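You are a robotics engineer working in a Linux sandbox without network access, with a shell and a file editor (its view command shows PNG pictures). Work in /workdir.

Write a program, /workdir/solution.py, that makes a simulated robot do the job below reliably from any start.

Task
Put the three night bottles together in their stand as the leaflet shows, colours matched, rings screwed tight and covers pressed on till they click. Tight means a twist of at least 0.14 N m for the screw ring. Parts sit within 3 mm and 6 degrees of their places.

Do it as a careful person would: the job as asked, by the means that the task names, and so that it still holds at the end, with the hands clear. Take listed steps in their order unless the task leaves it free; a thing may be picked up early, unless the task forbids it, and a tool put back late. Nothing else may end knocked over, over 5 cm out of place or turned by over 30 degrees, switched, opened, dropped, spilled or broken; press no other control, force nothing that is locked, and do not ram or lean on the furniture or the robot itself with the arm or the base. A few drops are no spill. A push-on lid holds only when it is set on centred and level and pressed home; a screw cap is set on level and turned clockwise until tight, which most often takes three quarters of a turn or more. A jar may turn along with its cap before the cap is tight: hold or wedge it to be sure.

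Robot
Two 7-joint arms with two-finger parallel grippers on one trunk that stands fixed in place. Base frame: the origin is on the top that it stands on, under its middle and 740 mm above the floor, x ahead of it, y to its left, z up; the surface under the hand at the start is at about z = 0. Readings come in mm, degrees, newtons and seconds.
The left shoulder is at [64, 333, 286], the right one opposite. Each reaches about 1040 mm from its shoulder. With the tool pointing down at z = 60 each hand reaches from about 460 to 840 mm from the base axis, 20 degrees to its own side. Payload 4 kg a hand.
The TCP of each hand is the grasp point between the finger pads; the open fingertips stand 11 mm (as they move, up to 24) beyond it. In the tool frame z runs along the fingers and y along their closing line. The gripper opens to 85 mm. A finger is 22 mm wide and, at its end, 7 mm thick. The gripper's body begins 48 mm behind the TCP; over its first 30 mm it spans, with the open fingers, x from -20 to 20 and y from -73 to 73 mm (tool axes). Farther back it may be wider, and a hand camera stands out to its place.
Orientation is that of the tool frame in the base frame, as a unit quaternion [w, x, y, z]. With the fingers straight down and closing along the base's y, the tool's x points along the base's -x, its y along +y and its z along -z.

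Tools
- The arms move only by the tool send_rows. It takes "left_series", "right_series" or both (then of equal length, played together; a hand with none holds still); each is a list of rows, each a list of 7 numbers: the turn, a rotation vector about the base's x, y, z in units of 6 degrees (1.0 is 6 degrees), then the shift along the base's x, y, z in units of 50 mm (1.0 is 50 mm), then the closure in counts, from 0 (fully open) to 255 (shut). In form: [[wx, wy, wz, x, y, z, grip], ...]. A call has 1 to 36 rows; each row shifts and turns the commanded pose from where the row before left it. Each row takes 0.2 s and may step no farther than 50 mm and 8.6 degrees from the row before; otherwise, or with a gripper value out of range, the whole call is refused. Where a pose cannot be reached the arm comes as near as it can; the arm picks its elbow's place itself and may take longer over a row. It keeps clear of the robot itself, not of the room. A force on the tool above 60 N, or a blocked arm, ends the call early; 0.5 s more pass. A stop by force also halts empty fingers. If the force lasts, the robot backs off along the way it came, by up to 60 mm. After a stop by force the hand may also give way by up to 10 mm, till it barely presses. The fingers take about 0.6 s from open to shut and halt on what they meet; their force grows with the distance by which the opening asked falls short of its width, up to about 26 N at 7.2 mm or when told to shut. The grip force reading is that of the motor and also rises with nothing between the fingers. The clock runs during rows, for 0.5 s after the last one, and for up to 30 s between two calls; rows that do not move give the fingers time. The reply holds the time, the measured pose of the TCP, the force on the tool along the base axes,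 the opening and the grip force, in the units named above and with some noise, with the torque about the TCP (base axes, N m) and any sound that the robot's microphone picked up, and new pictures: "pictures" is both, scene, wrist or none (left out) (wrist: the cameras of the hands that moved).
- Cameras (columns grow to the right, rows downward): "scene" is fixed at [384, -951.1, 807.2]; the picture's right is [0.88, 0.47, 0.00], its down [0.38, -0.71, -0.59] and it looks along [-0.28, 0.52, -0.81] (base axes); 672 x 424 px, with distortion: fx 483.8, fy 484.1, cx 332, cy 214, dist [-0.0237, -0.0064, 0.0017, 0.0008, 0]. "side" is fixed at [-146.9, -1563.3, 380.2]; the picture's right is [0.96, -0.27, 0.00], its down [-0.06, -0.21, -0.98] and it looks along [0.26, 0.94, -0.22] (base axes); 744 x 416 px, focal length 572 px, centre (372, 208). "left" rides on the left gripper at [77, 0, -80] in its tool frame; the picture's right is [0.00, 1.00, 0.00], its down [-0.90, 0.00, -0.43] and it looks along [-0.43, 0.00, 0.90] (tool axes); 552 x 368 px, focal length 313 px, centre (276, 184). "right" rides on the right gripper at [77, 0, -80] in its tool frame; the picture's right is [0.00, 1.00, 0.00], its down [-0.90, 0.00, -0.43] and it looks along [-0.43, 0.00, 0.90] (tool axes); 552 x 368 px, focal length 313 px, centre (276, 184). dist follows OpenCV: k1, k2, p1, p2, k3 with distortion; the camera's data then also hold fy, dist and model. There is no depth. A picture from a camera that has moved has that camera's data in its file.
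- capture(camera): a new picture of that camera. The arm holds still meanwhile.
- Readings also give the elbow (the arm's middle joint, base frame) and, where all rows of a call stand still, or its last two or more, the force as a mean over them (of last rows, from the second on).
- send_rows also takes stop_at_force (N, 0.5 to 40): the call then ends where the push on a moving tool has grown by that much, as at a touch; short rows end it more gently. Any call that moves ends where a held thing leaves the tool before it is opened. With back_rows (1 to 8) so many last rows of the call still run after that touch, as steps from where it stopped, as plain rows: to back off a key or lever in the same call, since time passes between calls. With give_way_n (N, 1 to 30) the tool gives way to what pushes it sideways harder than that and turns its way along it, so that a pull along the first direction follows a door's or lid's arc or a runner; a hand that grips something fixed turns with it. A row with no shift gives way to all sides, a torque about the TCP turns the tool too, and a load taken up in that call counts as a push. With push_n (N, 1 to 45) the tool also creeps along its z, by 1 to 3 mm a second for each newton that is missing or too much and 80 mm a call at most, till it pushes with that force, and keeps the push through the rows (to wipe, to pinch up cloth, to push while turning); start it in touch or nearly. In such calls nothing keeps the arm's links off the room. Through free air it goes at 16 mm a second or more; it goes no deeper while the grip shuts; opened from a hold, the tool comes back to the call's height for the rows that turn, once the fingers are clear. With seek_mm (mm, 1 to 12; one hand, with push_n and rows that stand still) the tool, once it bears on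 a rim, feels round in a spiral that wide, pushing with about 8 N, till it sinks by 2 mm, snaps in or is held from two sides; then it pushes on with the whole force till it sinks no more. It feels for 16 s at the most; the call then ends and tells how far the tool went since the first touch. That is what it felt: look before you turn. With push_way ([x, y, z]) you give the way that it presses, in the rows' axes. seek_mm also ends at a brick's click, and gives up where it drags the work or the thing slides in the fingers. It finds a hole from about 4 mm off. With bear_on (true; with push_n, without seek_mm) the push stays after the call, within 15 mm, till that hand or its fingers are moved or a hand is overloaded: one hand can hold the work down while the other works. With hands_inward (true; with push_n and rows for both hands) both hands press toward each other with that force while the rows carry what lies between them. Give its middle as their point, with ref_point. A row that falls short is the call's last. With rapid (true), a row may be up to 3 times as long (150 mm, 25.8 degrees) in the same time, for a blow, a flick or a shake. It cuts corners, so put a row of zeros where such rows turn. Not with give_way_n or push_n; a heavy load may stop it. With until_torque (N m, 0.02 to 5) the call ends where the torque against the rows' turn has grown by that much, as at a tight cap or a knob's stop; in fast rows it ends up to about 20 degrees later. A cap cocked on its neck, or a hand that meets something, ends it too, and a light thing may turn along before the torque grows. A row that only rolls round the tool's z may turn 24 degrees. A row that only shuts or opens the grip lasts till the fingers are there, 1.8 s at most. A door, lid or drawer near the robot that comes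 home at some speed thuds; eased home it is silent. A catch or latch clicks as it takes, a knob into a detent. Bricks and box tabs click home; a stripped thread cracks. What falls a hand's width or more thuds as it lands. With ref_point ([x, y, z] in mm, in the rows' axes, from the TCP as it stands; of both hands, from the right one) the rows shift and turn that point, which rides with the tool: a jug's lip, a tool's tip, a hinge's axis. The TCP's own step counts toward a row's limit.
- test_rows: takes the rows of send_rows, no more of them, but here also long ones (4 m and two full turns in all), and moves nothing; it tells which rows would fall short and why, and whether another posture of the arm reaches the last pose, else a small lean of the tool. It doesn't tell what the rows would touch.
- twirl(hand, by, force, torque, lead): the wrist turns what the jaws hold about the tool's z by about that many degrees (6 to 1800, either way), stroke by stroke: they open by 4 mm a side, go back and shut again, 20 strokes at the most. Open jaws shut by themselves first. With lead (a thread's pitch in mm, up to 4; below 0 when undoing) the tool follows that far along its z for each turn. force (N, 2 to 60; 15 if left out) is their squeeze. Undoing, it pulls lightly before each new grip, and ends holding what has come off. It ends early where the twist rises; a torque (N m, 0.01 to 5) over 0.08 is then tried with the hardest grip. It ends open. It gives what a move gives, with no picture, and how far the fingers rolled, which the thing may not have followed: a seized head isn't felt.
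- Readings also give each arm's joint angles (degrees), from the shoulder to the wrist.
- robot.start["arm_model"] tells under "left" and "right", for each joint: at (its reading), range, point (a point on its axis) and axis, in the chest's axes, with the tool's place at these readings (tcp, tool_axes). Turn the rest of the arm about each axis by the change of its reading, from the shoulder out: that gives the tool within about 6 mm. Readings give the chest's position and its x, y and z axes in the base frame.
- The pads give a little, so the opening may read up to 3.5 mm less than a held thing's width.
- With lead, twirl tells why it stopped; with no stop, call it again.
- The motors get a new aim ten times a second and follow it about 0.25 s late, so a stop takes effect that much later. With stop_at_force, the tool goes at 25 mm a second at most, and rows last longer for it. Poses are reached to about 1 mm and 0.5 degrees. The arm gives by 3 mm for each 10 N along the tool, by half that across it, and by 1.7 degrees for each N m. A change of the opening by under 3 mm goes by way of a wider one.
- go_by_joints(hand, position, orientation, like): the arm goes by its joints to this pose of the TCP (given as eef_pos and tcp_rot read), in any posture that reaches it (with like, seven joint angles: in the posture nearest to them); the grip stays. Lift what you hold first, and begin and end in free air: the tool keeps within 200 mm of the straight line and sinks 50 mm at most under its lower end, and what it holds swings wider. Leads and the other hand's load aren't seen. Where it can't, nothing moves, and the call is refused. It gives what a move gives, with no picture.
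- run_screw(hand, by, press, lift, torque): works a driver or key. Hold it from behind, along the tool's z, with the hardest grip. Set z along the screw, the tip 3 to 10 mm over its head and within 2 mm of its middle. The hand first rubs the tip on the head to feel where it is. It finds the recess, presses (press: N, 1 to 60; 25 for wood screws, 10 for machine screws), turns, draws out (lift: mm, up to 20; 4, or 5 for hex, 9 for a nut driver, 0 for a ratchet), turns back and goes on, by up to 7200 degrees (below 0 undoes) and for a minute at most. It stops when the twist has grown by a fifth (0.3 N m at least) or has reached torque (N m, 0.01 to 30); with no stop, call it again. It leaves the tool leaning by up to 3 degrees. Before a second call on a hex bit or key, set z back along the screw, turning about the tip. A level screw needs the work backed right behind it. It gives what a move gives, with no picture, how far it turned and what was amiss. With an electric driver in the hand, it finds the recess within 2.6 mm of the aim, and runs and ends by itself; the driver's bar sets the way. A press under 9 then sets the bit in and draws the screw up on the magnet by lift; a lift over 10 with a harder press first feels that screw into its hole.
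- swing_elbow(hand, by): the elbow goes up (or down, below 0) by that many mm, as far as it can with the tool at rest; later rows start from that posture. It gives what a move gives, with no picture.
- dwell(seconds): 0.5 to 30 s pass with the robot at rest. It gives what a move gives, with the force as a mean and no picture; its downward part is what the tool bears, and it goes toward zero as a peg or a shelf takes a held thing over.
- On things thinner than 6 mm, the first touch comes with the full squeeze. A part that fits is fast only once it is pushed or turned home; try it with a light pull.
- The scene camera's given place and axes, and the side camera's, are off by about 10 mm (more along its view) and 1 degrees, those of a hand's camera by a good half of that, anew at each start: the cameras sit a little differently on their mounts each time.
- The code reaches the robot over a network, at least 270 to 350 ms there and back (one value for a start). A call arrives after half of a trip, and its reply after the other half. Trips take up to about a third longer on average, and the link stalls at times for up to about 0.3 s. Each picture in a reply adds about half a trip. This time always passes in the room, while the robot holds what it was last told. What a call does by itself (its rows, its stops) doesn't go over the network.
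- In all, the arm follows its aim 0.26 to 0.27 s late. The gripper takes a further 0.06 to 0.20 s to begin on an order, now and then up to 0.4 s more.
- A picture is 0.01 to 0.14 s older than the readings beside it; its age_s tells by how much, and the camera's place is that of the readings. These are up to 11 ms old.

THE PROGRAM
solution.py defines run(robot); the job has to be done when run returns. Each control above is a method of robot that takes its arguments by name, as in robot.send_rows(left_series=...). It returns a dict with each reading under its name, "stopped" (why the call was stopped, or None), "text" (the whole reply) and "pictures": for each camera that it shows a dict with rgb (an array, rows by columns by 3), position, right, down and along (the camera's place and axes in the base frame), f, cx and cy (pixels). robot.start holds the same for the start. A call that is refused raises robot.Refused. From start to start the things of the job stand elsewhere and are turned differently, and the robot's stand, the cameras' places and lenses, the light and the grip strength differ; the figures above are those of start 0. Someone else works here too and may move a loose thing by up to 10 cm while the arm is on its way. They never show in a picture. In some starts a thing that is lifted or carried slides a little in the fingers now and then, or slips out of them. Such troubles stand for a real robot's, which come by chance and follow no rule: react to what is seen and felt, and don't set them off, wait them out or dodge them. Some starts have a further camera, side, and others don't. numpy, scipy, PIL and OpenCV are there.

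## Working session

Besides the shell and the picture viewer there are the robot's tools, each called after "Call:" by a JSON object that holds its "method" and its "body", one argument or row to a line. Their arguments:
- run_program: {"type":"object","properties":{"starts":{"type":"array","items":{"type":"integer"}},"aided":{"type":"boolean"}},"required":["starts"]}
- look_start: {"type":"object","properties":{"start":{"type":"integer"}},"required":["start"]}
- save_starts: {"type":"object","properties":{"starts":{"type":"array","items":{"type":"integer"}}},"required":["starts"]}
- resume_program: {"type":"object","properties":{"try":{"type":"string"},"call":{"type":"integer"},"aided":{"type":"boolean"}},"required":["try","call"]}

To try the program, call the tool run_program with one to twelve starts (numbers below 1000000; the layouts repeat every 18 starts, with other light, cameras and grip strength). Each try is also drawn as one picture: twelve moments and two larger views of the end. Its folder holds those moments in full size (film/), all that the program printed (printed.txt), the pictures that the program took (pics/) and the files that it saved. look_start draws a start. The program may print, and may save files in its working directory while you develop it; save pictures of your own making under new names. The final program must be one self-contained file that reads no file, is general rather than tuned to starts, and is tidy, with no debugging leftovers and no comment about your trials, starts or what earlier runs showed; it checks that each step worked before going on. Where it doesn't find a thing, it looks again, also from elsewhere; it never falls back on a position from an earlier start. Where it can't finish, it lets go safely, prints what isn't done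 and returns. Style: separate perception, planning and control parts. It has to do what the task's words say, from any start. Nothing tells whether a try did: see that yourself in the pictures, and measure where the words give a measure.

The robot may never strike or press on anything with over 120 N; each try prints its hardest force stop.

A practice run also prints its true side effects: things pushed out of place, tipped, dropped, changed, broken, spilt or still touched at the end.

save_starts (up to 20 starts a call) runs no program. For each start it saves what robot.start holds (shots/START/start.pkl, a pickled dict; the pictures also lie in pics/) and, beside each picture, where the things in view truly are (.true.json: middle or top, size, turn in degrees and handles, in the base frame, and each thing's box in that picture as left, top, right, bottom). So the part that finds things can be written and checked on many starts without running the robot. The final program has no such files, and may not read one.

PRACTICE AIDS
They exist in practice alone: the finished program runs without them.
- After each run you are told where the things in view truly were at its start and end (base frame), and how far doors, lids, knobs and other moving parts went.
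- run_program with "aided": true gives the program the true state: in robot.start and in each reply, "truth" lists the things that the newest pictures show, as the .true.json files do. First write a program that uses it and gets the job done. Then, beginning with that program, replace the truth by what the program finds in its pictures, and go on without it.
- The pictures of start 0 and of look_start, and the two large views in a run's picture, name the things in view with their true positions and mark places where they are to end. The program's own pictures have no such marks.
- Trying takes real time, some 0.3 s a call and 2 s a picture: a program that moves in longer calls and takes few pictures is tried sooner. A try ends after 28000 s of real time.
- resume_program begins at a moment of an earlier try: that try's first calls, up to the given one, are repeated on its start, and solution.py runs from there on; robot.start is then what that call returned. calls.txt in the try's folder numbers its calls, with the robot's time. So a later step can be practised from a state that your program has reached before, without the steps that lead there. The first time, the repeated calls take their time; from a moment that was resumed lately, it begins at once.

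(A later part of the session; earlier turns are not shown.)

```bash
cd /workdir; cat src/d_plan.py
```

```text
# ======================================================================================
# Planning
# ======================================================================================

class Kinematics:
    """One arm, with its elbow kept in the upright plane through shoulder and wrist."""

    def __init__(self, start, side):
        model = start["arm_model"][side]
        chest = Pose(np.array(start["chest position"], float), np.array(start["chest axes"], float).T)
        points, axes = chest.to_base(model["point"]), np.array(model["axis"]) @ chest.R.T
        Q, t, straight = np.eye(3), np.zeros(3), []
        for point, axis, reading in zip(points, axes, model["at"]):
            point, axis = Q @ point + t, unit(Q @ axis)
            straight.append((point, axis))
            back = turn(-reading * axis)
            Q, t = back @ Q, back @ (t - point) + point
        heights = [point[2] for point, _ in straight]
        self.limits = np.array(model["range"], float)
        self.signs = np.array([np.sign(axis.sum()) for _, axis in straight])
        self.shoulder = at_height(straight[0][0], heights[1])
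        self.upper, self.fore = heights[3] - heights[1], heights[5] - heights[3]
        self.hand = (Q @ chest.to_base(model["tcp"]) + t)[2] - heights[5]
        self.rest = Q @ chest.R @ np.array(model["tool_axes"], float).T

    def joints(self, pose):
        """Joint angles for a pose of the TCP, and how far they are from their limits."""
        reach = pose.p - self.hand * pose.R[:, 2] - self.shoulder
        length = np.linalg.norm(reach)
        cosine = (length ** 2 - self.upper ** 2 - self.fore ** 2) / (2 * self.upper * self.fore)
        elbow = np.arccos(np.clip(cosine, -1.0, 1.0))
        shoulder = np.arccos(reach[2] / length) - np.arctan2(self.fore * np.sin(elbow),
                                                             self.upper + self.fore * np.cos(elbow))
        swing, shoulder, elbow = azimuth_of(reach), np.degrees(shoulder), np.degrees(elbow)
        W = (turn([0, 0, swing]) @ turn([0, shoulder + elbow, 0])).T @ pose.R @ self.rest.T
        roll, bend, spin = azimuth_of(W[:, 2]), angle_between(W[:, 2], UP), azimuth_of([-W[2, 0], W[2, 1]])
        if abs(roll) > 110:
            roll, bend, spin = wrap(roll + 180), -bend, wrap(spin + 180)
        q = self.signs * [swing, shoulder, 0.0, elbow, roll, bend, spin]
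        margin = np.minimum(q - self.limits[:, 0], self.limits[:, 1] - q)
        return q, float(min(margin.min(), elbow - 20, abs(bend) - 8))

    def skeleton(self, q):
        """Shoulder, elbow, wrist and the pose of the TCP at joint angles q."""
        a = self.signs * q
        Q = turn([0, 0, a[0]]) @ turn([0, a[1], 0])
        elbow = self.shoulder + self.upper * Q[:, 2]
        Q = Q @ turn([0, 0, a[2]]) @ turn([0, a[3], 0])
        wrist = elbow + self.fore * Q[:, 2]
        Q = Q @ turn([0, 0, a[4]]) @ turn([0, a[5], 0]) @ turn([0, 0, a[6]])
        return self.shoulder, elbow, wrist, Pose(wrist + self.hand * Q[:, 2], Q @ self.rest)

    def outward(self, point):
        return azimuth_of(np.asarray(point)[:2] - self.shoulder[:2])


def finger_reach(width):
    """How far the fingertips stand beyond the TCP at an opening."""
    return float(np.interp(width, [0, 18, 35, 52, 68, 85], [24, 23.5, 22, 19.3, 15.4, 11]))


def hand_spheres(width):
    """The hand as spheres (x, y, z, radius) in the tool frame."""
    tip, half = finger_reach(width), width / 2
    finger = [(x, half + 3.5, tip - back, 4.5) for x in (-7, 7) for back in (4, 13, 22, 32)]
    finger += [(0, half + 9, tip - 28, 9), (0, half + 13, tip - 43, 15),
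               (0, 0.55 * half + 33, tip - 60, 16), (0, 46 + half / 4, -68, 17),
               (0, 22, -72, 28), (55, 24, -147, 25)]
    middle = [(0, 0, -108, 43), (0, 0, -150, 48), (0, 0, -200, 48), (0, 0, -250, 48), (0, 0, -305, 52),
              (81, 0, -93, 19), (56, 0, -100, 15), (-45, 0, -92, 20), (-45, 0, -108, 20)]
    return np.array(finger + [(x, -y, z, r) for x, y, z, r in finger] + middle, float)


def arm_spheres(kinematics, q, width):
    """The moving part of an arm, from above its shoulder to its fingers, as spheres."""
    shoulder, elbow, wrist, pose = kinematics.skeleton(q)
    hand = hand_spheres(width)
    hand[:, :3] = pose.to_base(hand[:, :3])
    links = np.vstack([np.linspace(elbow, wrist, 7), np.linspace(0.6 * shoulder + 0.4 * elbow, elbow, 6)])
    return np.vstack([hand, np.column_stack([links, np.full(len(links), 54.0)])])


class Obstacles:
    """Cylinders, boxes and spheres that the arm has to keep away from."""

    def __init__(self, spheres):
        self.cylinders, self.boxes, self.spheres = np.zeros((0, 8)), [], spheres
        self.highest = TRAY_LEVEL + BOTTLE.height  # of the parts

    def add_cylinder(self, foot, axis, radius, length):
        self.cylinders = np.vstack([self.cylinders, [*foot, *axis, radius, length]])

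    def add_part(self, part):
        self.highest = max(self.highest, part.skin[:, 2].max())
        for (r, z), (dr, dz) in zip(part.shape.section, part.shape.sides):
            if dz > 0.5:
                self.add_cylinder(part.pose.p + z * part.axis, part.axis, max(r, r + dr), dz)

    def add_box(self, middle, axes, size):
        self.boxes.append((Pose(np.asarray(middle, float), axes), np.array(size) / 2))

    def distances(self, points):
        """How far each point is from the nearest obstacle; below zero inside one."""
        offsets = points[:, None] - self.cylinders[:, :3]
        along = np.sum(offsets * self.cylinders[:, 3:6], axis=2)
        side = np.sqrt(np.maximum(np.sum(offsets ** 2, axis=2) - along ** 2, 0)) - self.cylinders[:, 6]
        outsides = [np.stack([side, np.maximum(-along, along - self.cylinders[:, 7])], axis=2),
                    np.stack([np.abs(pose.to_local(points)) - half for pose, half in self.boxes], axis=1)]
        found = [np.linalg.norm(np.maximum(d, 0), axis=2) + np.minimum(d.max(axis=2), 0) for d in outsides]
        found.append(np.linalg.norm(points[:, None] - self.spheres[:, :3], axis=2) - self.spheres[:, 3])
        return np.hstack(found).min(axis=1)


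@dataclass
class Seat:
    """A band of a part that the pads can hold: it begins `low` from the end that points away from the hand.
    That end is the foot, or with `reverse` the top."""
    low: float
    width: float
    reverse: bool = False

    @property
    def opening(self):
        return self.width + 12

    def centre(self, shape):
        """The height on the part at which the pads bear."""
        return shape.height - self.low - 6 if self.reverse else self.low + 6


SEATS = {BOTTLE: (Seat(84.5, 37.5), Seat(70, 52, True)),
         VENT: (Seat(77.8, 20), Seat(38, 7.5, True)),
         TEAT: (Seat(3.2, 28.8), Seat(28, 36.5, True)),
         RING: (Seat(1.5, 48.8), Seat(3, 48.8, True)),
         COVER: (Seat(9, 48.5), Seat(22, 48.5, True))}
SCREWING_SEAT = Seat(12.5, 42.8)
SLANT = 25.0  # at this lean the hand's camera sees both what is held and where it goes
TIPS_BACK = {BOTTLE: 10, VENT: -1, TEAT: 32, RING: 45, COVER: 22}  # a part let go within this tilt ends upright
LYING_TILT = {BOTTLE: 90, VENT: 79, TEAT: 110, RING: 90, COVER: 93}
LYING = 20.0  # the cost of having to lay a part down, in mm of clearance
AMPLE, TIGHT, BETWEEN_ARMS = 12.0, 1.5, 45.0  # clearances


def grip_on(part, seat, slant, roll):
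    """The TCP's pose for a seat, with the tool at `slant` to the part's axis and its camera toward `roll`."""
    R, side = tool_axes(roll, slant), np.copysign(1.0, slant)
    inset = side * np.interp(abs(slant), [0, 25, 45, 90], [11, 2, 0, -6])
    p = seat.low * UP + inset * heading(roll) - R @ [11 * side, 0, finger_reach(seat.width)]
    frame = standing(2 * part.middle - part.pose.p, -part.axis) if seat.reverse else standing(part.pose.p, part.axis)
    return Pose(frame.to_base(p), frame.R @ R)


def carried_to(tool, part, foot, axis=UP):
    """The TCP's pose that brings a held part onto `foot` and along `axis` with the least turn."""
    pose = tool.turned(angle_between(part.axis, axis) * unit(np.cross(part.axis, axis)), part.pose.p)
    return Pose(pose.p + foot - part.pose.p, pose.R)


def stances(held, width):
    """The leans at which the hand can bring a part (given in the tool frame) down on the counter, as (cost, lean)
    with the cheapest first. From a cost of LYING on, the part doesn't end upright."""
    hand, options = hand_spheres(width), []
    for lean in range(-90, 91, 4):
        R = tool_axes(0, lean)
        tilt = angle_between(R @ held.axis, UP)
        if (hand[:, :3] @ R[2] - hand[:, 3] - 10 * (hand[:, 3] > 10)).min() > (held.skin @ R[2]).min():
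            cost = 0.15 * tilt if tilt < TIPS_BACK[held.shape] else LYING + 0.3 * abs(tilt - LYING_TILT[held.shape])
            options.append((cost + 0.04 * abs(lean), lean))
    return sorted(options)


def come_to_rest(part, level):
    """A part as it ends up once it has been let go on a flat surface."""
    tilt = 0.0 if part.tilt < TIPS_BACK[part.shape] else np.radians(LYING_TILT[part.shape])
    axis = np.cos(tilt) * UP + np.sin(tilt) * heading(azimuth_of(part.axis))
    part = part.at(standing(part.middle - part.shape.height / 2 * axis, axis))
    return part.at(part.pose.raised(level - part.skin[:, 2].min()))


@dataclass
class Grasp:
    """A way to take a part; `direct` tells whether it can go to its place without being set down."""
    seat: Seat
    pose: Pose
    retreat: np.ndarray
    direct: bool

    def back(self, distance):
        return Pose(self.pose.p + distance * self.retreat, self.pose.R)


class Planner:
    """Finds poses and ways for one arm among obstacles; it shuns poses like those that have `failed`."""

    def __init__(self, kinematics, obstacles, failed=()):
        self.kinematics, self.obstacles, self.failed = kinematics, obstacles, failed

    def room(self, pose, width, floor=0.0, load=None):
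        """The clearance of the arm and of its load (points in the tool frame); far below zero if it can't be there."""
        q, margin = self.kinematics.joints(pose)
        tips = pose.to_base([(x, y * (width / 2 + 7), finger_reach(width)) for x in (-11, 11) for y in (-1, 1)])
        if margin < 2 or tips[:, 2].min() < floor:
            return -99.0
        spheres = arm_spheres(self.kinematics, q, width)
        if load is not None:
            spheres = np.vstack([spheres, np.column_stack([pose.to_base(load), np.zeros(len(load))])])
        bulky = spheres[spheres[:, 3] > 10]
        return float(min((self.obstacles.distances(spheres[:, :3]) - spheres[:, 3]).min(),
                         (bulky[:, 2] - bulky[:, 3]).min() - 8))

    def merit(self, poses, width, floor=0.0):
        """The clearance along some poses, up to what is ample, less a little for facing sideways."""
        room = AMPLE
        for pose in poses:
            room = min(room, self.room(pose, width, floor))
            if room < TIGHT:
                return -np.inf
        sideways = abs(wrap(poses[0].azimuth - self.kinematics.outward(poses[0].p)))
        return room - 0.025 * sideways - 6 * sum(poses[0].resembles(other) for other in self.failed)

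    def placing(self, tool, part, foot, width):
        """The best pose for putting a held part upright on `foot`, and its merit."""
        poses = [carried_to(tool, part, foot).turned([0, 0, spin], foot) for spin in range(0, 360, 6)]
        return max(((pose, self.merit([pose, pose.raised(115)], width)) for pose in poses), key=lambda pair: pair[1])

    def grasp(self, part, foot, dearest=np.inf):
        """The best way to take a part that is to go on `foot`, at no more than a given cost; or None."""
        options = []
        for seat, size, side in product(SEATS[part.shape], (25, 15, 35, 45, 55, 66, 78, 90), (1, -1)):
            slant = side * size
            if not seat.reverse and (15 <= slant <= 35 or part.shape in (BOTTLE, VENT)):
                options.append((0.08 * abs(size - SLANT) + 2 * (side < 0), True, seat, slant))
            for cost, _ in stances(part.at(grip_on(part, seat, slant, 0).inner(part.pose)), seat.opening)[:1]:
                options.append((7 + cost, False, seat, slant))
        floor = min(part.skin[:, 2].min(), TRAY_LEVEL) + 0.5
        best, most = None, -np.inf
        for cost, direct, seat, slant in sorted(options, key=lambda option: option[0]):
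            if most >= AMPLE - cost or cost > dearest:
                break
            if direct and self.placing(grip_on(part, seat, slant, 0), part, foot, seat.opening)[1] < 0:
                continue
            for roll in range(0, 360, 6):
                pose = grip_on(part, seat, slant, roll)
                lean = angle_between(-pose.R[:, 2], UP)
                if lean < 56 and abs(pose.R[2, 1]) < 0.45:
                    grasp = Grasp(seat, pose, UP if part.tilt < 3 else -pose.R[:, 2], direct)
                    way = [pose, grasp.back(25), grasp.back(55), pose.raised(45), grasp.back(55).raised(90)]
                    merit = self.merit(way, seat.opening, floor) - cost
                    merit -= 0.04 * max(lean - SLANT, 0) + 5 * abs(pose.R[2, 1])
                    if merit > most:
                        best, most = grasp, merit
        return best

    def resting(self, start, held, width, spots, foot):
        """The best pose for setting down a part (given in the tool frame) that is to go on `foot` later, or None:
        so that it stands on one of the spots, else so that it lies there ready for a better grasp."""
        options, leans = [], stances(held, width)
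        leans = [pair for pair in leans if pair[0] < LYING] + [pair for pair in leans if pair[0] >= LYING][:3]
        for (cost, lean), spot, azimuth in product(leans, spots, range(0, 360, 30)):
            R = tool_axes(azimuth, lean)
            pose = Pose(at_height(spot - R @ held.middle, -(held.skin @ R[2]).min()), R)
            options.append((self.merit([pose, pose.raised(130)], width, -1.0) - cost, pose))
        tried, reachable = [], []
        for merit, pose in sorted(options, key=lambda option: -option[0]):
            if merit == -np.inf or len(reachable) == 16:
                break
            if not any(pose.resembles(other) for other in tried):
                tried.append(pose)
                if self.route(start, pose.raised(130), width, held.skin):
                    reachable.append(pose)
                    if self.grasp(come_to_rest(held.at(pose.outer(held.pose)), 0.0), foot, LYING):
                        return pose
        return reachable[0] if reachable else None

    def stroke(self, ring):
        """The widest run of azimuths, clockwise, through which the hand can turn a ring."""
        middle, runs = self.kinematics.outward(ring.pose.p), [[]]
        for azimuth in middle + np.arange(54, -55, -4):
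            if self.room(grip_on(ring, SCREWING_SEAT, SLANT, azimuth), SCREWING_SEAT.opening) > 4:
                runs[-1].append(azimuth)
            else:
                runs.append([])
        return max(runs, key=len)

    def viewpoints(self, point, distance, count):
        """Poses from which the camera sees a point from directions that lie far apart."""
        options = []
        for offset, lean in product((0, 30, -30, 60, -60, 90, -90), (22, 10, -8)):
            R = tool_axes(self.kinematics.outward(point) + offset, lean)
            sight = R @ unit([-0.32, 0, 0.95])
            pose = Pose(point - distance * sight - R @ [77, 0, -80], R)
            if self.room(pose, 85, floor=120) > 20:
                options.append((sight, pose))
        chosen = options[:1]
        while len(chosen) < min(count, len(options)):
            chosen.append(max(options, key=lambda option: min(angle_between(option[0], sight) for sight, _ in chosen)))
        return sorted((pose for _, pose in chosen), key=lambda pose: self.kinematics.joints(pose)[0][6])

    def short_of_wall(self, pose):
        """A pose, drawn back as far as it takes to keep the hand and the wrist off the far wall."""
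        hand = hand_spheres(85)
        excess = (pose.to_base(hand[:, :3])[:, 0] + hand[:, 3]).max() - (Bench.FAR_WALL - 25)
        return Pose(pose.p - [max(excess, 0), 0, 0], pose.R)

    def crossing(self, a, b):
        """Poses between two others, along which the joints turn evenly."""
        ends = [self.kinematics.joints(pose)[0] for pose in (a, b)]
        count = int(max(np.abs(ends[1] - ends[0]).max() / 12, gap(a.p, b.p) / 50)) + 2
        way = [self.kinematics.skeleton(q)[3] for q in np.linspace(*ends, count)]
        return [self.short_of_wall(pose.lifted_to(z)) for pose, z in zip(way, np.linspace(a.p[2], b.p[2], count))][1:-1]

    def route(self, start, goal, width, load=None):
        """Poses that lead up from `start`, across above all parts, and down to `goal`; or None."""
        carried = load if load is not None else [[0, 0, finger_reach(width)]]
        best, most = None, np.clip(self.room(start, width), -30, 0) - 3
        for z in range(140, 400, 20):
            a, b = (pose.lifted_to(max(z, pose.p[2])) for pose in (start, goal))
            way = [a, *self.crossing(a, b), b]
            room = min(pose.to_base(carried)[:, 2].min() for pose in way) - self.obstacles.highest
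            if room > 0:
                room = min(room, *(self.room(pose, width, load=load) for pose in way[1:]))
                if room > most + 1:
                    best, most = [*way, goal], room
            if most > 14:
                break
        return best


def surroundings(bench, arms, idle_q, but=()):
    """What the first of two arms has to keep away from, leaving out some parts."""
    idle = np.vstack([arm_spheres(arms[1], idle_q, 85), [*arms[1].shoulder, 52]])
    obstacles = Obstacles(idle + [0, 0, 0, BETWEEN_ARMS])
    for arm in arms:
        obstacles.add_cylinder(at_height(arm.shoulder, 0), UP, 52, 345)
    obstacles.add_cylinder(TRUNK, UP, 50, 85)
    obstacles.add_cylinder((-80, 0, 0), UP, 80, 1000)
    obstacles.add_box((-20, 0, 52), np.eye(3), (180, 60, 105))
    obstacles.add_box((Bench.FAR_WALL + 500, 0, 0), np.eye(3), (1000, 5000, 5000))
    if bench is None:
        return obstacles
    obstacles.add_box(at_height(bench.stand.middle, STAND_SIZE[2] / 2), bench.stand.pose.R, STAND_SIZE)
    if bench.rack is not None:
        obstacles.add_box(*bench.rack)
    if bench.leaflet is not None:
        a, b = bench.leaflet
        axes = turn([0, 0, azimuth_of(b - a)]) @ turn([28, 0, 0])
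        obstacles.add_box((a + b) / 2 + axes @ [0, -45, 110], axes, (gap(a, b) + 30, 100, 290))
    for part in bench.placed + bench.loose:
        if part not in but:
            obstacles.add_part(part)
    return obstacles
```

```bash
cd /workdir; cat src/e_control.py; sed -n 1,260p src/f_job.py
```

```text
# ======================================================================================
# Control
# ======================================================================================

OPEN, SHUT = 85.3, 0.0
GIVE = 0.33  # mm that the arm yields for each N
DOWN = [0.0, 0.0, -1.0]


class Arm:
    """Moves one arm, and keeps its latest readings and the pose that it aims at."""

    def __init__(self, robot, side):
        self.robot, self.side = robot, side
        self.kinematics = Kinematics(robot.start, side)
        self.read(robot.start)
        self.opening, self.aim, self.eye = OPEN, self.pose, None

    def read(self, reply):
        w, x, y, z = reply[self.side + "_tcp_rot"]
        self.pose = Pose(np.array(reply[self.side + "_eef_pos"], float), Rotation.from_quat([x, y, z, w]).as_matrix())
        self.q = np.array(reply[self.side + "_joint angles"], float)
        self.elbow = np.array(reply[self.side + "_elbow"], float)
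        self.force = np.array(reply[self.side + "_wrist_force"], float)
        self.width, lines = reply[self.side + "_width"], reply["text"].splitlines()
        self.stopped = reply["stopped"] or "".join(line for line in lines if "out of reach" in line)
        self.heard = "".join(line for line in lines if line.startswith("heard"))

    def call(self, control, **arguments):
        try:
            self.read(getattr(self.robot, control)(**arguments))
        except self.robot.Refused as refusal:
            self.aim = self.pose
            raise Trouble(f"the robot refused a move ({refusal})") from None
        if self.stopped:
            self.aim = self.pose

    def move(self, *way, step=30.0, turn_step=8.0, **options):
        """Go in straight lines through poses, where a number sets the opening.

        Tells whether a stop that the options ask for came; any other stop is trouble.
        """
        rows = []
        for item in way:
            pose, self.opening = (item, self.opening) if isinstance(item, Pose) else (self.aim, item)
            closure = 255.0 if self.opening == SHUT else float(np.clip((OPEN - self.opening) / OPEN * 253, 0, 255))
            spin, shift = turn_between(self.aim.R, pose.R), pose.p - self.aim.p
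            n = int(max(1, np.ceil(np.linalg.norm(shift) / step), np.ceil(np.linalg.norm(spin) / turn_step)))
            rows += [[float(v) for v in (*(spin / n / 6), *(shift / n / 50), closure)]] * n
            self.aim = pose
        for first in range(0, len(rows), 36):
            self.call("send_rows", **{self.side + "_series": rows[first:first + 36]}, **options)
            if self.stopped and "asked" not in self.stopped:
                raise (OutOfReach if "out of reach" in self.stopped else Trouble)(self.stopped.split(";")[0])
            if self.stopped:
                return True
        if "push_n" in options:
            self.aim = self.aim.lifted_to(self.pose.p[2] - GIVE * self.force[2])
        return False

    def reach(self, *way, **options):
        """Move through free air, and take out what the aim has drifted."""
        self.move(*way, **options)
        goal = self.aim
        if np.linalg.norm(goal.p - self.pose.p) > 3 or np.linalg.norm(turn_between(self.pose.R, goal.R)) > 1.5:
            self.aim = self.pose
            self.move(goal)

    def touch(self, *way, force=4.0):
        """Move gently till something is met; tells if it was."""
        return self.move(*way, step=4.0, stop_at_force=force)

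    def home_in(self, *way, force=4.0):
        """Like `touch`, with the last stretch counted from where the hand is measured to be before it."""
        if self.touch(*way[:-1], force=force):
            return True
        self.aim = self.pose
        return self.touch(way[-1], force=force)

    def press(self, force, seconds):
        self.move(*[self.aim] * round(seconds / 0.2), push_n=force, push_way=DOWN)

    def let_go(self, opening, *way):
        """Ease off any push, open the fingers and move on."""
        self.reach(self.aim.lifted_to(max(self.aim.p[2], self.pose.p[2])), opening, *way, step=20.0)

    def swing(self, pose):
        """Go through free air by the joints, into the posture that the plans assume; failing that, straight."""
        x, y, z, w = Rotation.from_matrix(pose.R).as_quat().tolist()
        try:
            self.call("go_by_joints", hand=self.side, position=pose.p.tolist(), orientation=[w, x, y, z],
                      like=self.kinematics.joints(pose)[0].tolist())
        except Trouble:
            self.reach(pose)
        if self.stopped:
            raise Trouble(self.stopped.split(";")[0])
        self.aim = pose

    def raise_elbow(self):
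        """Bring the elbow back up, if it has strayed from where the plans take it to be."""
        planned = self.kinematics.skeleton(self.kinematics.joints(self.pose)[0])[1]
        if np.linalg.norm(self.elbow - planned) > 90 or abs(self.q[2]) > 50:
            with suppress(Trouble):
                self.call("swing_elbow", hand=self.side, by=float(max(planned[2] - self.elbow[2], 0) + 20))

    def look(self):
        picture = self.robot.capture(camera=self.side)["pictures"][self.side]
        if self.eye is None:
            self.eye = Eye(picture, self.pose)
        return View(picture, self.eye, self.width)


# ======================================================================================
# The job
# ======================================================================================

SURVEY_X, SURVEY_Z = 300.0, 330.0
CLOSE_HOVER = {BOTTLE: 38.0, VENT: 88.0, TEAT: 24.0, RING: 24.0, COVER: 26.0}  # height of the last look
GUIDE = {VENT: BOTTLE, TEAT: VENT, RING: BOTTLE, COVER: RING}  # the part that shows where each one goes
SCREW_TORQUE = 0.35  # N m; 0.14 is the least that counts as tight
SETTLES = {BOTTLE: 2.2, VENT: 2.2, TEAT: 8.0, RING: 2.2, COVER: 7.2}  # how far short of its place a part may stop
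SETBACKS = 10  # after so many a bottle is given up


def survey_pose(y, lean=8.0, azimuth=0.0, x=SURVEY_X):
    return Pose(np.array([x, y, SURVEY_Z]), tool_axes(azimuth, lean))


class Job:
    def __init__(self, robot):
        self.arms = [Arm(robot, side) for side in ("left", "right")]  # the one that works comes first
        self.bench = None
        self.held, self.gripped = None, 0.0  # the part in the fingers, in the tool frame, and their opening on it
        self.seated = None  # the pose of the TCP at which the held part is in its place
        self.unsure = False  # whether things may have moved since the last survey
        self.goal, self.failed = None, []  # where the hand was sent last, and such poses as led to trouble
        self.setbacks, self.undone = Counter(), {}

    @property
    def arm(self):
        return self.arms[0]

    def planner(self, but=()):
        kinematics = [arm.kinematics for arm in self.arms]
        return Planner(kinematics[0], surroundings(self.bench, kinematics, self.arms[1].q, but), self.failed)

    def run(self):
        try:
            self.set_up()
            while self.unfinished():
                self.advance(self.unfinished()[0])
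            self.inspect()
        except Trouble as trouble:
            print(f"Not done: {trouble}.")
        self.withdraw()
        for colour, reason in self.undone.items():
            print(f"Not done: the {colour} bottle, as {reason}.")

    def unfinished(self):
        """The colours of the bottles that still need work, the one least far along first."""
        colours = sorted(self.bench.stand.colours, key=self.bench.progress)
        return [colour for colour in colours if self.bench.progress(colour) < len(STEPS) and colour not in self.undone]

    # ---- getting about ----

    def travel(self, goal, opening=None):
        """Go up, over everything and down to a pose, and there set the opening."""
        arm, self.goal, step = self.arm, goal, 28.0 if self.held else 48.0
        way = self.planner().route(arm.aim, goal, arm.width, self.held and self.held.skin)
        if way is None:
            raise OutOfReach("there is no free way for the arm")
        if max(abs(arm.aim.lean), abs(goal.lean)) > 32:
            for first in range(0, len(way) - 1, 3):
                arm.move(*way[:-1][first:first + 3], step=step)
                arm.raise_elbow()
            way = [goal]
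        arm.reach(*way, arm.opening if opening is None else opening, step=step)
        arm.raise_elbow()
        if not self.held and np.abs(arm.q - arm.kinematics.joints(goal)[0]).max() > 50 and goal.p[2] > 250:
            arm.swing(goal)

    def look_from(self, poses):
        """Views from those of the poses that the hand can get to."""
        views = []
        for pose in poses:
            if self.planner().room(pose, self.arm.width) > 10:
                with suppress(OutOfReach):
                    self.travel(pose)
                    views.append(self.arm.look())
        return views

    def withdraw(self):
        """Put down what is held and take the hand up, clear of everything."""
        for step in (self.empty_hand, lambda: self.travel(survey_pose(self.arm.kinematics.shoulder[1]))):
            try:
                step()
            except Trouble as trouble:
                print(f"While withdrawing: {trouble}.")

    # ---- finding things ----

    def set_up(self):
        for arm in self.arms:
            x, y, z = arm.pose.p
            arm.move(Pose(np.array([min(x, SURVEY_X + 30), y, max(z, SURVEY_Z - 20)]), arm.pose.R), OPEN)
        for arm in self.arms:
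            arm.swing(survey_pose(arm.kinematics.shoulder[1]))
        middle = self.spot_stand().middle
        self.arms.sort(key=lambda arm: gap(arm.kinematics.shoulder, middle))
        aside = 1.7 * self.arms[1].kinematics.shoulder[1]
        self.arms[1].swing(survey_pose(aside, azimuth=self.arms[1].kinematics.outward([SURVEY_X, aside])))
        for distance in (270, 230, 310):
            views = self.look_from([survey_pose(middle[1])])
            stand = find_stand(views)
            if stand is not None:
                views += self.look_from(self.planner().viewpoints(stand.middle, distance, 3))
                if len(views) > 2 and calibrate(stand, views):
                    self.bench = Bench(stand, [arm.kinematics.shoulder for arm in self.arms])
                    return self.survey()
        raise Trouble("the stand can't be seen well enough to work by")

    def spot_stand(self):
        """Where the stand is, roughly, by the camera of either hand."""
        for offset, lean in ((0, 8), (-180, 8), (180, 8), (0, -12)):
            for _ in self.arms:
                self.arms.reverse()
                y = self.arm.kinematics.shoulder[1]
                stand = find_stand(self.look_from([survey_pose(y + np.sign(y) * offset, lean)]))
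                if stand is not None:
                    return stand
        raise Trouble("the stand is nowhere to be seen")

    def survey(self, suspect=None):
        """Look over the whole work place and find every part that isn't in its place yet.

        After a setback, `suspect` is the colour of the bottle that was being worked on.
        """
        bench = self.bench
        y = bench.stand.middle[1] + 35 * ((self.setbacks[suspect] + 1) % 3 - 1) * (self.setbacks[suspect] > 1)
        plan = [(-300, -12), (-300, 8), (0, 8), (0, -12), (300, -12), (300, 8)]
        if self.arm.pose.p[1] > y:
            plan.reverse()
        views = self.look_from([survey_pose(y + offset, lean) for offset, lean in plan])
        if suspect is None:
            bench.leaflet = leaflet_edge(views, bench.stand.middle[0] + 60)
        else:
            bench.find_stand(views)
        bench.take_stock(views)
        self.hunt(views, suspect)
        if self.missing():
            views += self.look_from([survey_pose(y + offset, lean, azimuth, x) for offset, lean, azimuth, x in (
                (-420, 15, -80, 130), (-450, 8, -40, 260), (-150, 20, -45, 260), (-150, -25, 0, 330),
                (150, -25, 0, 330), (150, 20, 45, 260), (450, 8, 40, 260), (380, 15, 70, 180))])
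            bench.take_stock(views)
            self.hunt(views, suspect)
        self.unsure = False

    def missing(self):
        """The parts that are not accounted for, less those of bottles that have been given up."""
        return [(shape, colour) for shape, colour in self.bench.unaccounted() if colour not in self.undone]

    def hunt(self, views, suspect):
        """Find parts that are on a bottle or not upright: roughly in these views, then from close by."""
        bench = self.bench
        for colour in sorted(self.unfinished(), key=lambda colour: colour != suspect):
            if colour == suspect or bench.lacks(colour):
                self.review(colour)
        for kind in self.missing():
            tried, finds = [], [(0.55, None)]
            for guess in fallen_parts(*kind, views, bench.known(), bench.within_reach):
                if len(tried) < 3 and finds[-1][0] < 0.65 and all(gap(guess.middle, place) > 50 for place in tried):
                    tried.append(guess.middle)
                    finds.append(self.close_in(guess))
            part = max(finds, key=lambda find: find[0])[1]
            if part is not None:
                bench.loose.append(part)

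    def close_in(self, guess):
        """Look at a guessed part from several sides; gives the credit of the best fit there, and that fit."""
        bench, views = self.bench, self.look_from(self.planner().viewpoints(guess.middle, 260, 3))

        def near(points):
            return (np.linalg.norm(points - guess.middle, axis=1) < 110) & bench.within_reach(points)

        sure, part = pin_down(fallen_parts(*guess.kind, views, bench.known(), near)[:6], views, bench.known())
        return (sure, part) if part is not None and near(part.middle[None])[0] else (0.0, None)

    def review(self, colour):
        """Look at a bottle from several sides: its next part may have got onto it, or its last one be awry."""
        bench, stack = self.bench, self.bench.stacks[colour]
        views = self.look_from(self.planner().viewpoints(at_height(bench.stand.well(colour), 110), 230, 3))
        if len(views) < 2:
            return
        lacking = bench.lacks(colour)
        seen = bench.sighting(bench.next_part(colour), views) if lacking else None
        if seen is None and stack and stack[-1] not in bench.fast:
            seen = bench.sighting(stack[-1], views)
            if lacking if seen is None else seen.sits_on(stack[-1].pose.p):
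                return
            stack.pop()
        if seen is not None:
            bench.loose.append(seen)

    def examine(self, part, views):
        """Measure a loose part afresh in views from above it; tells if it is still about where it was."""
        bench, heights = self.bench, self.bench.heights(part)
        if part.tilt < 3:
            loose, tight = Freedom((9, 9, 0), heights=heights), Freedom((2, 2, 1.5), heights=heights)
        else:
            loose, tight = (Freedom((k, k, k), (k, k, 0), part.pose.R, heights) for k in (5, 2))
        found = part.at(track(part, views[-1:], loose)[0])
        seen = [view for view in views if support(found, [view], heights) > 0.25]
        if views[-1] not in seen:
            return False
        refine([found], seen, [tight])
        on_stand = bench.on_stand(part.middle)
        sure = support(found, seen, heights) if on_stand else credit(found, seen, bench.known(but=part), heights)
        if heights == ALL_HEIGHTS and not on_stand:
            other_sure, other = pin_down([found], seen, bench.known(but=part))
            if other_sure > sure + 0.06:
                sure, found = other_sure, other
        if sure > 0.45:
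            part.pose = found.pose
        return sure > 0.45

    def measure_held(self):
        """Look at how the held part sits in the fingers now; gives the view and the part in the base frame."""
        view = self.arm.look()
        part = self.held.at(view.tool.outer(self.held.pose))
        heights = (PLACED_LEVEL[VENT] + VENT_DISC, np.inf) if part.shape is VENT and self.bench.on_stand(part.middle) \
            else ALL_HEIGHTS
        part.pose, sure = follow(part, [view], Freedom((1, 1.5, 1), (0.5, 1, 0.5), view.tool.R, heights),
                                 Freedom((9, 1.5, 9), (1, 14, 1), view.tool.R, heights))
        if sure < 0.3:
            raise Trouble(f"the {part} doesn't show in the fingers as it should")
        self.held, view.held = part.at(view.tool.inner(part.pose)), part
        return view, part

    def measure_goal(self, view, shape, colour):
        """Where the foot of a part is to go, or None if a view that should confirm that place doesn't."""
        bench = self.bench
        if not 10 < view.tool.lean < 42:
            return bench.foot_for(shape, colour)
        if shape is BOTTLE:
            pose, sure = track(bench.stand, [view], Freedom((4, 4, 0), (0, 0, 1.5)))
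            if sure < 0.35:
                return None
            bench.move_stand(pose)
            return bench.foot_for(shape, colour)
        guide = bench.stacks[colour][STEPS.index(GUIDE[shape])]
        pose, sure = track(guide, [view], Freedom((4, 4, 0), heights=bench.heights(guide)))
        if sure < 0.3:
            return None
        for part in bench.stacks[colour]:
            part.pose = standing(at_height(pose.p, part.pose.p[2]))
        return bench.foot_for(shape, colour)

    # ---- handling parts ----

    def advance(self, colour):
        """Make one try at the next step of a bottle, after clearing up what went wrong before."""
        bench, stack = self.bench, self.bench.stacks[colour]
        try:
            if self.unsure or self.held:
                self.empty_hand(colour)
            if self.unsure:
                self.survey(colour)
            if bench.progress(colour) < len(stack):
                return self.fasten(stack[-1])
            if bench.settle(colour) or self.fit(colour):
```

```bash
cd /workdir; sed -n 260,520p src/f_job.py; cat src/c_ubench.py
```

```text
            if bench.settle(colour) or self.fit(colour):
                return
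            reason = "it has to be taken up afresh"
        except Trouble as trouble:
            reason, self.unsure = str(trouble), True
            self.failed.append(self.goal)
        shape = STEPS[bench.progress(colour)]
        print(f"Setback with the {shape.name} for the {colour} well: {reason}.")
        self.setbacks[colour] += 1
        if self.setbacks[colour] == SETBACKS:
            self.undone[colour] = f"its {shape.name} could not be fitted: {reason}"

    def fit(self, colour):
        """Take a bottle's next part to its place; tells if it sits there, as it may first have to be turned over."""
        bench, wanted = self.bench, self.bench.next_part(colour)
        part, grasp = self.choose(wanted)
        grasp = self.look_closely(part, grasp, wanted.pose.p)
        self.pick(part, grasp)
        return grasp.direct and self.place(colour, grasp.seat)

    def choose(self, wanted):
        """The loose part to take next and the way to take it; one that is out of order comes first."""
        parts = [part for part in self.bench.loose if part.kind == wanted.kind]
        parts.sort(key=lambda part: (part.tilt < 3 and not self.bench.on_stand(part.middle),
                                     gap(part.middle, self.arm.kinematics.shoulder)))
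        for part in parts:
            grasp = self.plan_grasp(part, wanted.pose.p)
            if grasp is not None:
                return part, grasp
        raise Trouble("the fingers can't get at it" if parts else "it is nowhere to be seen")

    def near(self, point):
        """The parts in their places that stand under a point."""
        return [part for part in self.bench.placed if gap(part.middle, point) < 15 and part.shape is not BOTTLE]

    def plan_grasp(self, part, foot):
        return self.planner([part, *self.near(part.middle), *self.near(foot)]).grasp(part, foot)

    def look_closely(self, part, grasp, foot):
        """Bring the open fingers near a part and measure it; gives the grasp, fitted to where the part is."""
        arm = self.arm
        for _ in range(3):
            planned = copy(part)
            self.travel(grasp.back(55).raised(90), grasp.seat.opening)
            views = [arm.look()]
            arm.move(grasp.back(55))
            if not self.examine(part, views + [arm.look()]):
                raise Trouble("it is no longer where it was")
            if np.linalg.norm(part.middle - planned.middle) < 4 and angle_between(part.axis, planned.axis) < 8:
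                return replace(grasp, pose=carried_to(grasp.pose, planned, part.pose.p, part.axis))
            grasp = self.plan_grasp(part, foot)
            if grasp is None:
                raise Trouble("the fingers can't get at it")
        raise Trouble("it doesn't keep still")

    def pick(self, part, grasp):
        """Grip a part and lift it a little."""
        arm = self.arm
        if arm.home_in(grasp.back(48), grasp.back(10), grasp.pose, force=5.0) \
                and np.linalg.norm(arm.pose.p - grasp.pose.p) > 3:
            arm.move(grasp.back(55))
            raise Trouble("the fingers met something on the way down")
        arm.move(SHUT)
        if abs(arm.width - grasp.seat.width) > 4:
            reason = f"the fingers closed to {arm.width:.0f} mm"
            arm.let_go(grasp.seat.opening, grasp.back(55))
            raise Trouble(reason)
        self.held, self.gripped = part.at(arm.pose.inner(part.pose)), arm.width
        self.held.pose.p[1] -= self.held.pose.to_base([0, 0, grasp.seat.centre(part.shape)])[1]
        self.bench.loose.remove(part)
        arm.move(arm.aim.raised(15), step=8.0)

    def holding(self):
        """Tells if the part is still in the fingers. Over the stand they may have closed on another one."""
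        arm = self.arm
        if self.held is None or arm.width < 4:
            return False
        return abs(arm.width - self.gripped) < 4 or not self.bench.on_stand(arm.pose.p)

    def empty_hand(self, colour=None):
        """Set what is in the fingers down on a bare spot, upright if that can be done."""
        arm, bench = self.arm, self.bench
        if not self.holding():
            self.held, self.unsure = None, True
            return arm.move(max(arm.width + 12 * (arm.opening == SHUT), 40.0))
        planner, foot = self.planner(), bench.foot_for(self.held.shape, colour or bench.stand.colours[0])
        worth = 3 * np.minimum(planner.obstacles.distances(bench.bare_spots + 30 * UP), 130)
        worth += 1000 - np.linalg.norm(bench.bare_spots - arm.pose.p, axis=1)
        spots = bench.bare_spots[peaks(worth, bench.bare_spots, 70, 0, 7)]
        pose = self.planner(self.near(foot)).resting(arm.aim, self.held, arm.width + 12, spots, foot)
        if pose is None:
            raise Trouble(f"there is no room to set the {self.held} down")
        self.travel(pose.raised(130))
        arm.touch(pose.raised(-6), force=3.0)
        part, self.held = come_to_rest(self.held.at(pose.outer(self.held.pose)), 0.0), None
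        arm.let_go(min(arm.width + 25, OPEN), Pose(arm.pose.p - 30 * pose.R[:, 2] + 30 * UP, pose.R))
        bench.loose.append(part)
        self.unsure |= part.tilt > 3

    def place(self, colour, seat):
        """Put the held part in its place and let go; tells if it is seen to sit right."""
        arm, bench, shape = self.arm, self.bench, self.held.shape
        for _ in range(4):
            foot = self.hover(shape, colour, seat)
            if foot is not None and self.lower(foot):
                break
        else:
            raise Trouble("it doesn't go down into its place")
        clicked = shape is COVER and ("snap" in arm.heard or self.press_home(14.0))
        part, self.held = self.held.at(standing(foot)), None
        arm.let_go(seat.opening, arm.aim.lifted_to(arm.pose.p[2] + 55))
        self.confirm(part, colour, clicked)
        if not bench.settle(colour):
            return False
        if clicked:
            bench.fast.add(bench.stacks[colour][-1])
        return True

    def hover(self, shape, colour, seat):
        """Bring the held part close over its place, correcting by sight; gives that place, or None if it has moved."""
        arm, bench = self.arm, self.bench
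        foot, part = bench.foot_for(shape, colour), self.held.at(arm.aim.outer(self.held.pose))
        pose, merit = self.planner(self.near(foot)).placing(arm.aim, part, foot, seat.opening)
        if merit == -np.inf:
            raise Trouble("there is no room for the hand at its place")
        clear = max([foot[2] + shape.height] + [other.skin[:, 2].max() for other in bench.placed]) + 6 - foot[2]
        self.travel(pose.raised(clear))
        for height in (clear, CLOSE_HOVER[shape], CLOSE_HOVER[shape]):
            view, part = self.measure_held()
            foot = self.measure_goal(view, shape, colour)
            if foot is None:
                self.find_stand_again()
                return None
            self.seated = carried_to(view.tool, part, foot)
            if height < clear and gap(part.pose.p, foot) < 3 and part.tilt < 3:
                break
            if arm.touch(self.seated.raised(height), self.seated.raised(CLOSE_HOVER[shape])):
                return None
        return foot

    def find_stand_again(self):
        y = self.bench.stand.middle[1]
        if not self.bench.find_stand(self.look_from([survey_pose(y + offset) for offset in (-150, 150)])):
            raise Trouble("the stand doesn't show where it was")

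    def lower(self, foot):
        """Lower the held part till it touches; tells if it has come all the way down."""
        arm, shape, seated = self.arm, self.held.shape, self.seated
        arm.home_in(seated.raised(CLOSE_HOVER[shape] - 4), seated.raised(13), seated.raised(-2.5))
        if arm.pose.p[2] - seated.p[2] < 2.2:
            return True
        part = self.measure_held()[1]
        if part.pose.p[2] - foot[2] < SETTLES[shape] and gap(part.pose.p, foot) < 2.5 and part.tilt < 4:
            return True
        arm.move(arm.aim.raised(CLOSE_HOVER[shape]), step=10.0)
        return False

    def confirm(self, part, colour, clicked):
        """Note how a part sits that has just been let go: at a glance if it sits right, else from several sides."""
        bench, heights = self.bench, self.bench.heights(part)
        usual, utmost = Freedom((2, 2, 0.5), heights=heights), Freedom((7, 7, 7), (12, 12, 0), heights=heights)
        pose, sure = follow(part, [self.arm.look()], usual, usual if clicked else utmost)
        if sure > 0.3 and part.at(pose).sits_on(part.pose.p):
            return bench.loose.append(part.at(pose))
        self.review(colour)
        if not any(other.kind == part.kind and gap(other.middle, part.middle) < 30 for other in bench.loose):
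            raise Trouble("it doesn't show in its place")

    # ---- fastening ----

    def fasten(self, part):
        """Screw a ring tight or press a cover on."""
        try:
            {RING: self.screw, COVER: self.click}[part.shape](part)
        except Trouble:
            self.arm.let_go(60.0, self.arm.pose.raised(55))
            raise
        self.bench.fast.add(part)

    def screw(self, ring):
        """Turn a ring stroke by stroke till it is tight. The push wedges the bottle in its well."""
        arm, seat = self.arm, SCREWING_SEAT
        run = self.planner([ring, *self.near(ring.middle)]).stroke(ring)
        if len(run) < 6:
            raise Trouble("there is no room to turn it")
        azimuths, turned = np.linspace(run[0], run[-1], int((run[0] - run[-1]) / 7.5) + 2), 0.0
        self.travel(grip_on(ring, seat, SLANT, run[0]).raised(55), seat.opening)
        while turned < 900:
            way = [grip_on(ring, seat, SLANT, azimuth) for azimuth in azimuths]
            arm.reach(way[0], step=12.0)
            arm.move(SHUT)
            if abs(arm.width - seat.width) > 8:
                raise Trouble(f"the fingers closed to {arm.width:.0f} mm on it")
            tight = arm.move(*way[1:], push_n=30.0, push_way=DOWN, until_torque=SCREW_TORQUE)
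            stroke = max(wrap(run[0] - arm.pose.azimuth), 0.0)
            turned += max(stroke, 60.0 * tight)
            level = max(ring.pose.p[2] - THREAD_PITCH * stroke / 360, TIGHT_RING_LEVEL)
            ring.pose = standing(at_height(ring.pose.p, level))
            back = [grip_on(ring, seat, SLANT, azimuth).raised(2) for azimuth in azimuths[::-1]
                    if wrap(azimuth - arm.pose.azimuth) > -2]
            if tight:
                arm.let_go(seat.opening, back[0].raised(55))
                if self.sunk_to(ring, TIGHT_RING_LEVEL):
                    return
                arm.move(*[pose.raised(55) for pose in back])
            else:
                arm.let_go(seat.opening, *back)
        raise Trouble("it doesn't come tight")

    def sunk_to(self, part, level):
        """Tells if a part in its place is seen to have come down to this level."""
        pose, sure = track(part, [self.arm.look()], Freedom((2, 2, 3)))
        if sure > 0.3:
            part.pose = standing(at_height(pose.p, part.pose.p[2]))
        return sure > 0.3 and pose.p[2] < level + 1.6

    def press_home(self, force):
        """Press down on a cover; tells if it clicked."""
        for newtons in (force, force + 8):
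            self.arm.press(newtons, 1.2)
            if "snap" in self.arm.heard:
                return True
        return False

    def click(self, cover):
        """Press on the middle of a cover's top with the shut fingers till it clicks."""
        arm, azimuth = self.arm, self.arm.kinematics.outward(cover.middle)
        pose = grip_on(cover, Seat(COVER.height, 0.0), 12.0, azimuth)
        pose = Pose(pose.p - 6 * heading(azimuth), pose.R)
        self.travel(pose.raised(30), SHUT)
        arm.touch(pose.raised(-4))
        clicked = "snap" in arm.heard or self.press_home(22.0)
        arm.let_go(60.0, grip_on(cover, SEATS[COVER][0], SLANT, azimuth).raised(60))
        if not clicked and not self.sunk_to(cover, PLACED_LEVEL[COVER] - 0.5):
            raise Trouble("it doesn't click")

    def inspect(self):
        """A last look at every finished bottle."""
        bench = self.bench
        views = self.look_from(self.planner().viewpoints(at_height(bench.stand.middle, 110), 280, 2))
        for colour, stack in bench.stacks.items():
            if colour not in self.undone and track(stack[-1], views, Freedom((3, 3, 2)))[1] < 0.3:
                self.undone[colour] = "its cover doesn't show in its place at the end"


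def run(robot):
    Job(robot).run()


# ======================================================================================
# Perception: what is on the counter
# ======================================================================================

ENOUGH_CREDIT = {BOTTLE: 0.5, VENT: 0.52, TEAT: 0.68, RING: 0.58, COVER: 0.56}
TRUNK = np.array([25.0, 0.0, 0.0])  # where the robot's middle stands on the counter


class Bench:
    """The stand with what has been put in it, the loose parts, and what else stands about."""
    FAR_WALL = 485.0

    def __init__(self, stand, shoulders):
        self.posts = np.array([*shoulders, TRUNK])[:, :2]
        self.stand, self.stacks, self.loose = stand, {colour: [] for colour in stand.colours}, []
        self.fast = set()  # the rings that are tight and the covers that have clicked
        self.rack, self.leaflet, self.bare_spots = None, None, np.zeros((0, 3))

    @property
    def placed(self):
        return [part for stack in self.stacks.values() for part in stack]

    def known(self, but=None):
        return [part for part in self.stand.pieces() + self.placed + self.loose if part is not but]

    def unaccounted(self):
        """The shape and colour of each part that is neither in its place nor known to lie loose."""
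        wanted = [(shape, OWN_COLOUR.get(shape, colour)) for shape in STEPS for colour in self.stand.colours]
        for part in self.placed + self.loose:
            wanted.remove(part.kind)
        return wanted

    def foot_for(self, shape, colour):
        stack = self.stacks[colour]
        return at_height(stack[0].pose.p if stack else self.stand.well(colour), PLACED_LEVEL[shape])

    def next_part(self, colour):
        """The part that a bottle needs next, in its place."""
        shape = STEPS[len(self.stacks[colour])]
        return Part(shape, OWN_COLOUR.get(shape, colour), standing(self.foot_for(shape, colour)))

    def lacks(self, colour):
        """Tells if a part like the one that a bottle needs next is unaccounted for."""
        return len(self.stacks[colour]) < len(STEPS) and self.next_part(colour).kind in self.unaccounted()

    def progress(self, colour):
        """How many steps of a bottle are done."""
        return sum(part.shape not in (RING, COVER) or part in self.fast for part in self.stacks[colour])

    def settle(self, colour):
        """Count a bottle's next part as placed, if one has been seen to sit on it; tells if so."""
        wanted = self.next_part(colour)
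        for part in self.loose:
            if part.kind == wanted.kind and part.sits_on(wanted.pose.p):
                self.loose.remove(part)
                self.stacks[colour].append(part.at(standing(at_height(part.pose.p, wanted.pose.p[2]))))
                return True
        return False

    def on_stand(self, point):
        return bool(np.all(np.abs(self.stand.pose.to_local(point)[:2]) < np.array(STAND_SIZE[:2]) / 2))

    def heights(self, part):
        """The heights between which a part shows."""
        if part.shape is VENT and part.tilt < 20:
            return part.pose.p[2] + VENT_DISC - 0.5, np.inf
        if part.shape is BOTTLE and self.on_stand(part.pose.p):
            covered = part in self.placed and len(self.stacks[part.colour]) > 1
            return STAND_SIZE[2] + 1, 98.0 if covered else np.inf
        return ALL_HEIGHTS

    def within_reach(self, points):
        """Which points lie over the counter, and not in the robot or the stand or on or behind the leaflet."""
        free = (points[:, 0] > -20) & (points[:, 0] < self.FAR_WALL + 40)
        free &= np.linalg.norm(points[:, None, :2] - self.posts, axis=2).min(axis=1) > 55
        free &= np.any(np.abs(self.stand.pose.to_local(points)) > [*np.divide(STAND_SIZE[:2], 2), np.inf], axis=1) \
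            | (points[:, 2] > STAND_SIZE[2])
        if self.leaflet is not None:
            a, b = self.leaflet
            along, behind = (points - a) @ unit(b - a), (points - a) @ np.cross(unit(b - a), UP)
            free &= (behind < 0) | (along < -10) | (along > gap(a, b) + 10)
        return free

    def move_stand(self, pose):
        for part in self.placed:
            part.pose = pose.outer(self.stand.pose.inner(part.pose))
        self.stand.pose = pose

    def find_stand(self, views):
        """Make sure where the stand is now; tells if the views show it."""
        stand = find_stand(views)
        if stand is None or stand.colours not in (self.stand.colours, self.stand.colours[::-1]):
            return False
        if stand.colours != self.stand.colours:
            stand = Stand(self.stand.colours, stand.pose.turned([0, 0, 180], stand.middle))
        refine([stand], views, [Freedom((5, 5, 0), (0, 0, 2))])
        if max(gap(stand.well(colour), self.stand.well(colour)) for colour in stand.colours) > 2.5:
            self.move_stand(stand.pose)
        return True

    def sighting(self, part, views):
        """A part as views from several sides show it near its place, well or badly set; None if it isn't there."""
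        heights, above = self.heights(part), part.at(part.pose.raised(5))

        def near(points):
            return (np.linalg.norm(points - part.middle, axis=1) < 30) & (points[:, 2] > part.middle[2] - 4)

        fits = [part.at(track(part, views, Freedom((2, 2, 1), heights=heights), 1)[0])]
        fits += [part.at(track(above, views[i:] + views[:i], Freedom((10, 10, 8), (22, 22, 0), heights=heights), 4)[0])
                 for i in range(len(views))]
        if heights == ALL_HEIGHTS:
            others = [other for other in self.known(but=part) if other.colour != part.colour]
            fits.append(pin_down(fallen_parts(*part.kind, views, others, near)[:4], views, others)[1])
        sure, seen = max(((credit(fit, views, (), heights) + 0.03 * (fit is fits[0]), fit) for fit in fits
                          if fit is not None and near(fit.middle[None])[0]), key=lambda pair: pair[0], default=(0, None))
        return seen if sure > 0.45 else None

    def take_stock(self, views):
        """Find anew all loose parts that stand upright beside the stand."""
        self.loose, candidates = [], []
        for shape, colour in dict.fromkeys(self.unaccounted()):
            level = SUPPLY_LEVEL[shape]
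            heights = self.heights(Part(shape, colour, standing(level * UP)))
            candidates += [(sure, part) for sure, part in upright_parts(shape, colour, views, level, self.known(), heights)
                           if not self.on_stand(part.middle)]
        for sure, part in sorted(candidates, key=lambda pair: -pair[0]):
            apart = all(gap(part.middle, other.middle) > 28 for other in self.loose if other.colour == part.colour)
            if sure > ENOUGH_CREDIT[part.shape] and apart and self.within_reach(part.middle[None])[0] \
                    and part.kind in self.unaccounted():
                self.loose.append(part)
        self.note_rack()
        self.note_bare_spots(views)

    def note_rack(self):
        """The rack, by the vents that hang in it."""
        feet = sorted((part.pose.p for part in self.loose if part.shape is VENT and not self.on_stand(part.middle)),
                      key=lambda foot: foot[1])
        if len(feet) == 3:
            top = feet[0][2] + VENT_DISC - 8
            self.rack = (at_height((feet[0] + feet[2]) / 2, top / 2), turn([0, 0, azimuth_of(feet[2] - feet[0])]),
                         (gap(feet[0], feet[2]) + 80, 56, top))

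    def note_bare_spots(self, views):
        """Places with nothing but counter for some way round."""
        spots = np.array([(x, self.stand.middle[1] + y, 0.0) for x in range(120, 420, 25) for y in range(-475, 476, 25)])
        circles = spots[:, None] + [r * heading(azimuth) for r in (15, 35, 55) for azimuth in range(0, 360, 20)]
        bare = np.zeros(circles.shape[:2], bool)
        for view in views:
            x, y = np.moveaxis(np.clip(np.rint(view.project(circles)).astype(int), 0, view.size - 1), 2, 0)
            bare |= view.shows(circles) & (view.mask("wood")[y, x] > 0)
        self.bare_spots = spots[bare.mean(axis=1) > 0.98]
```

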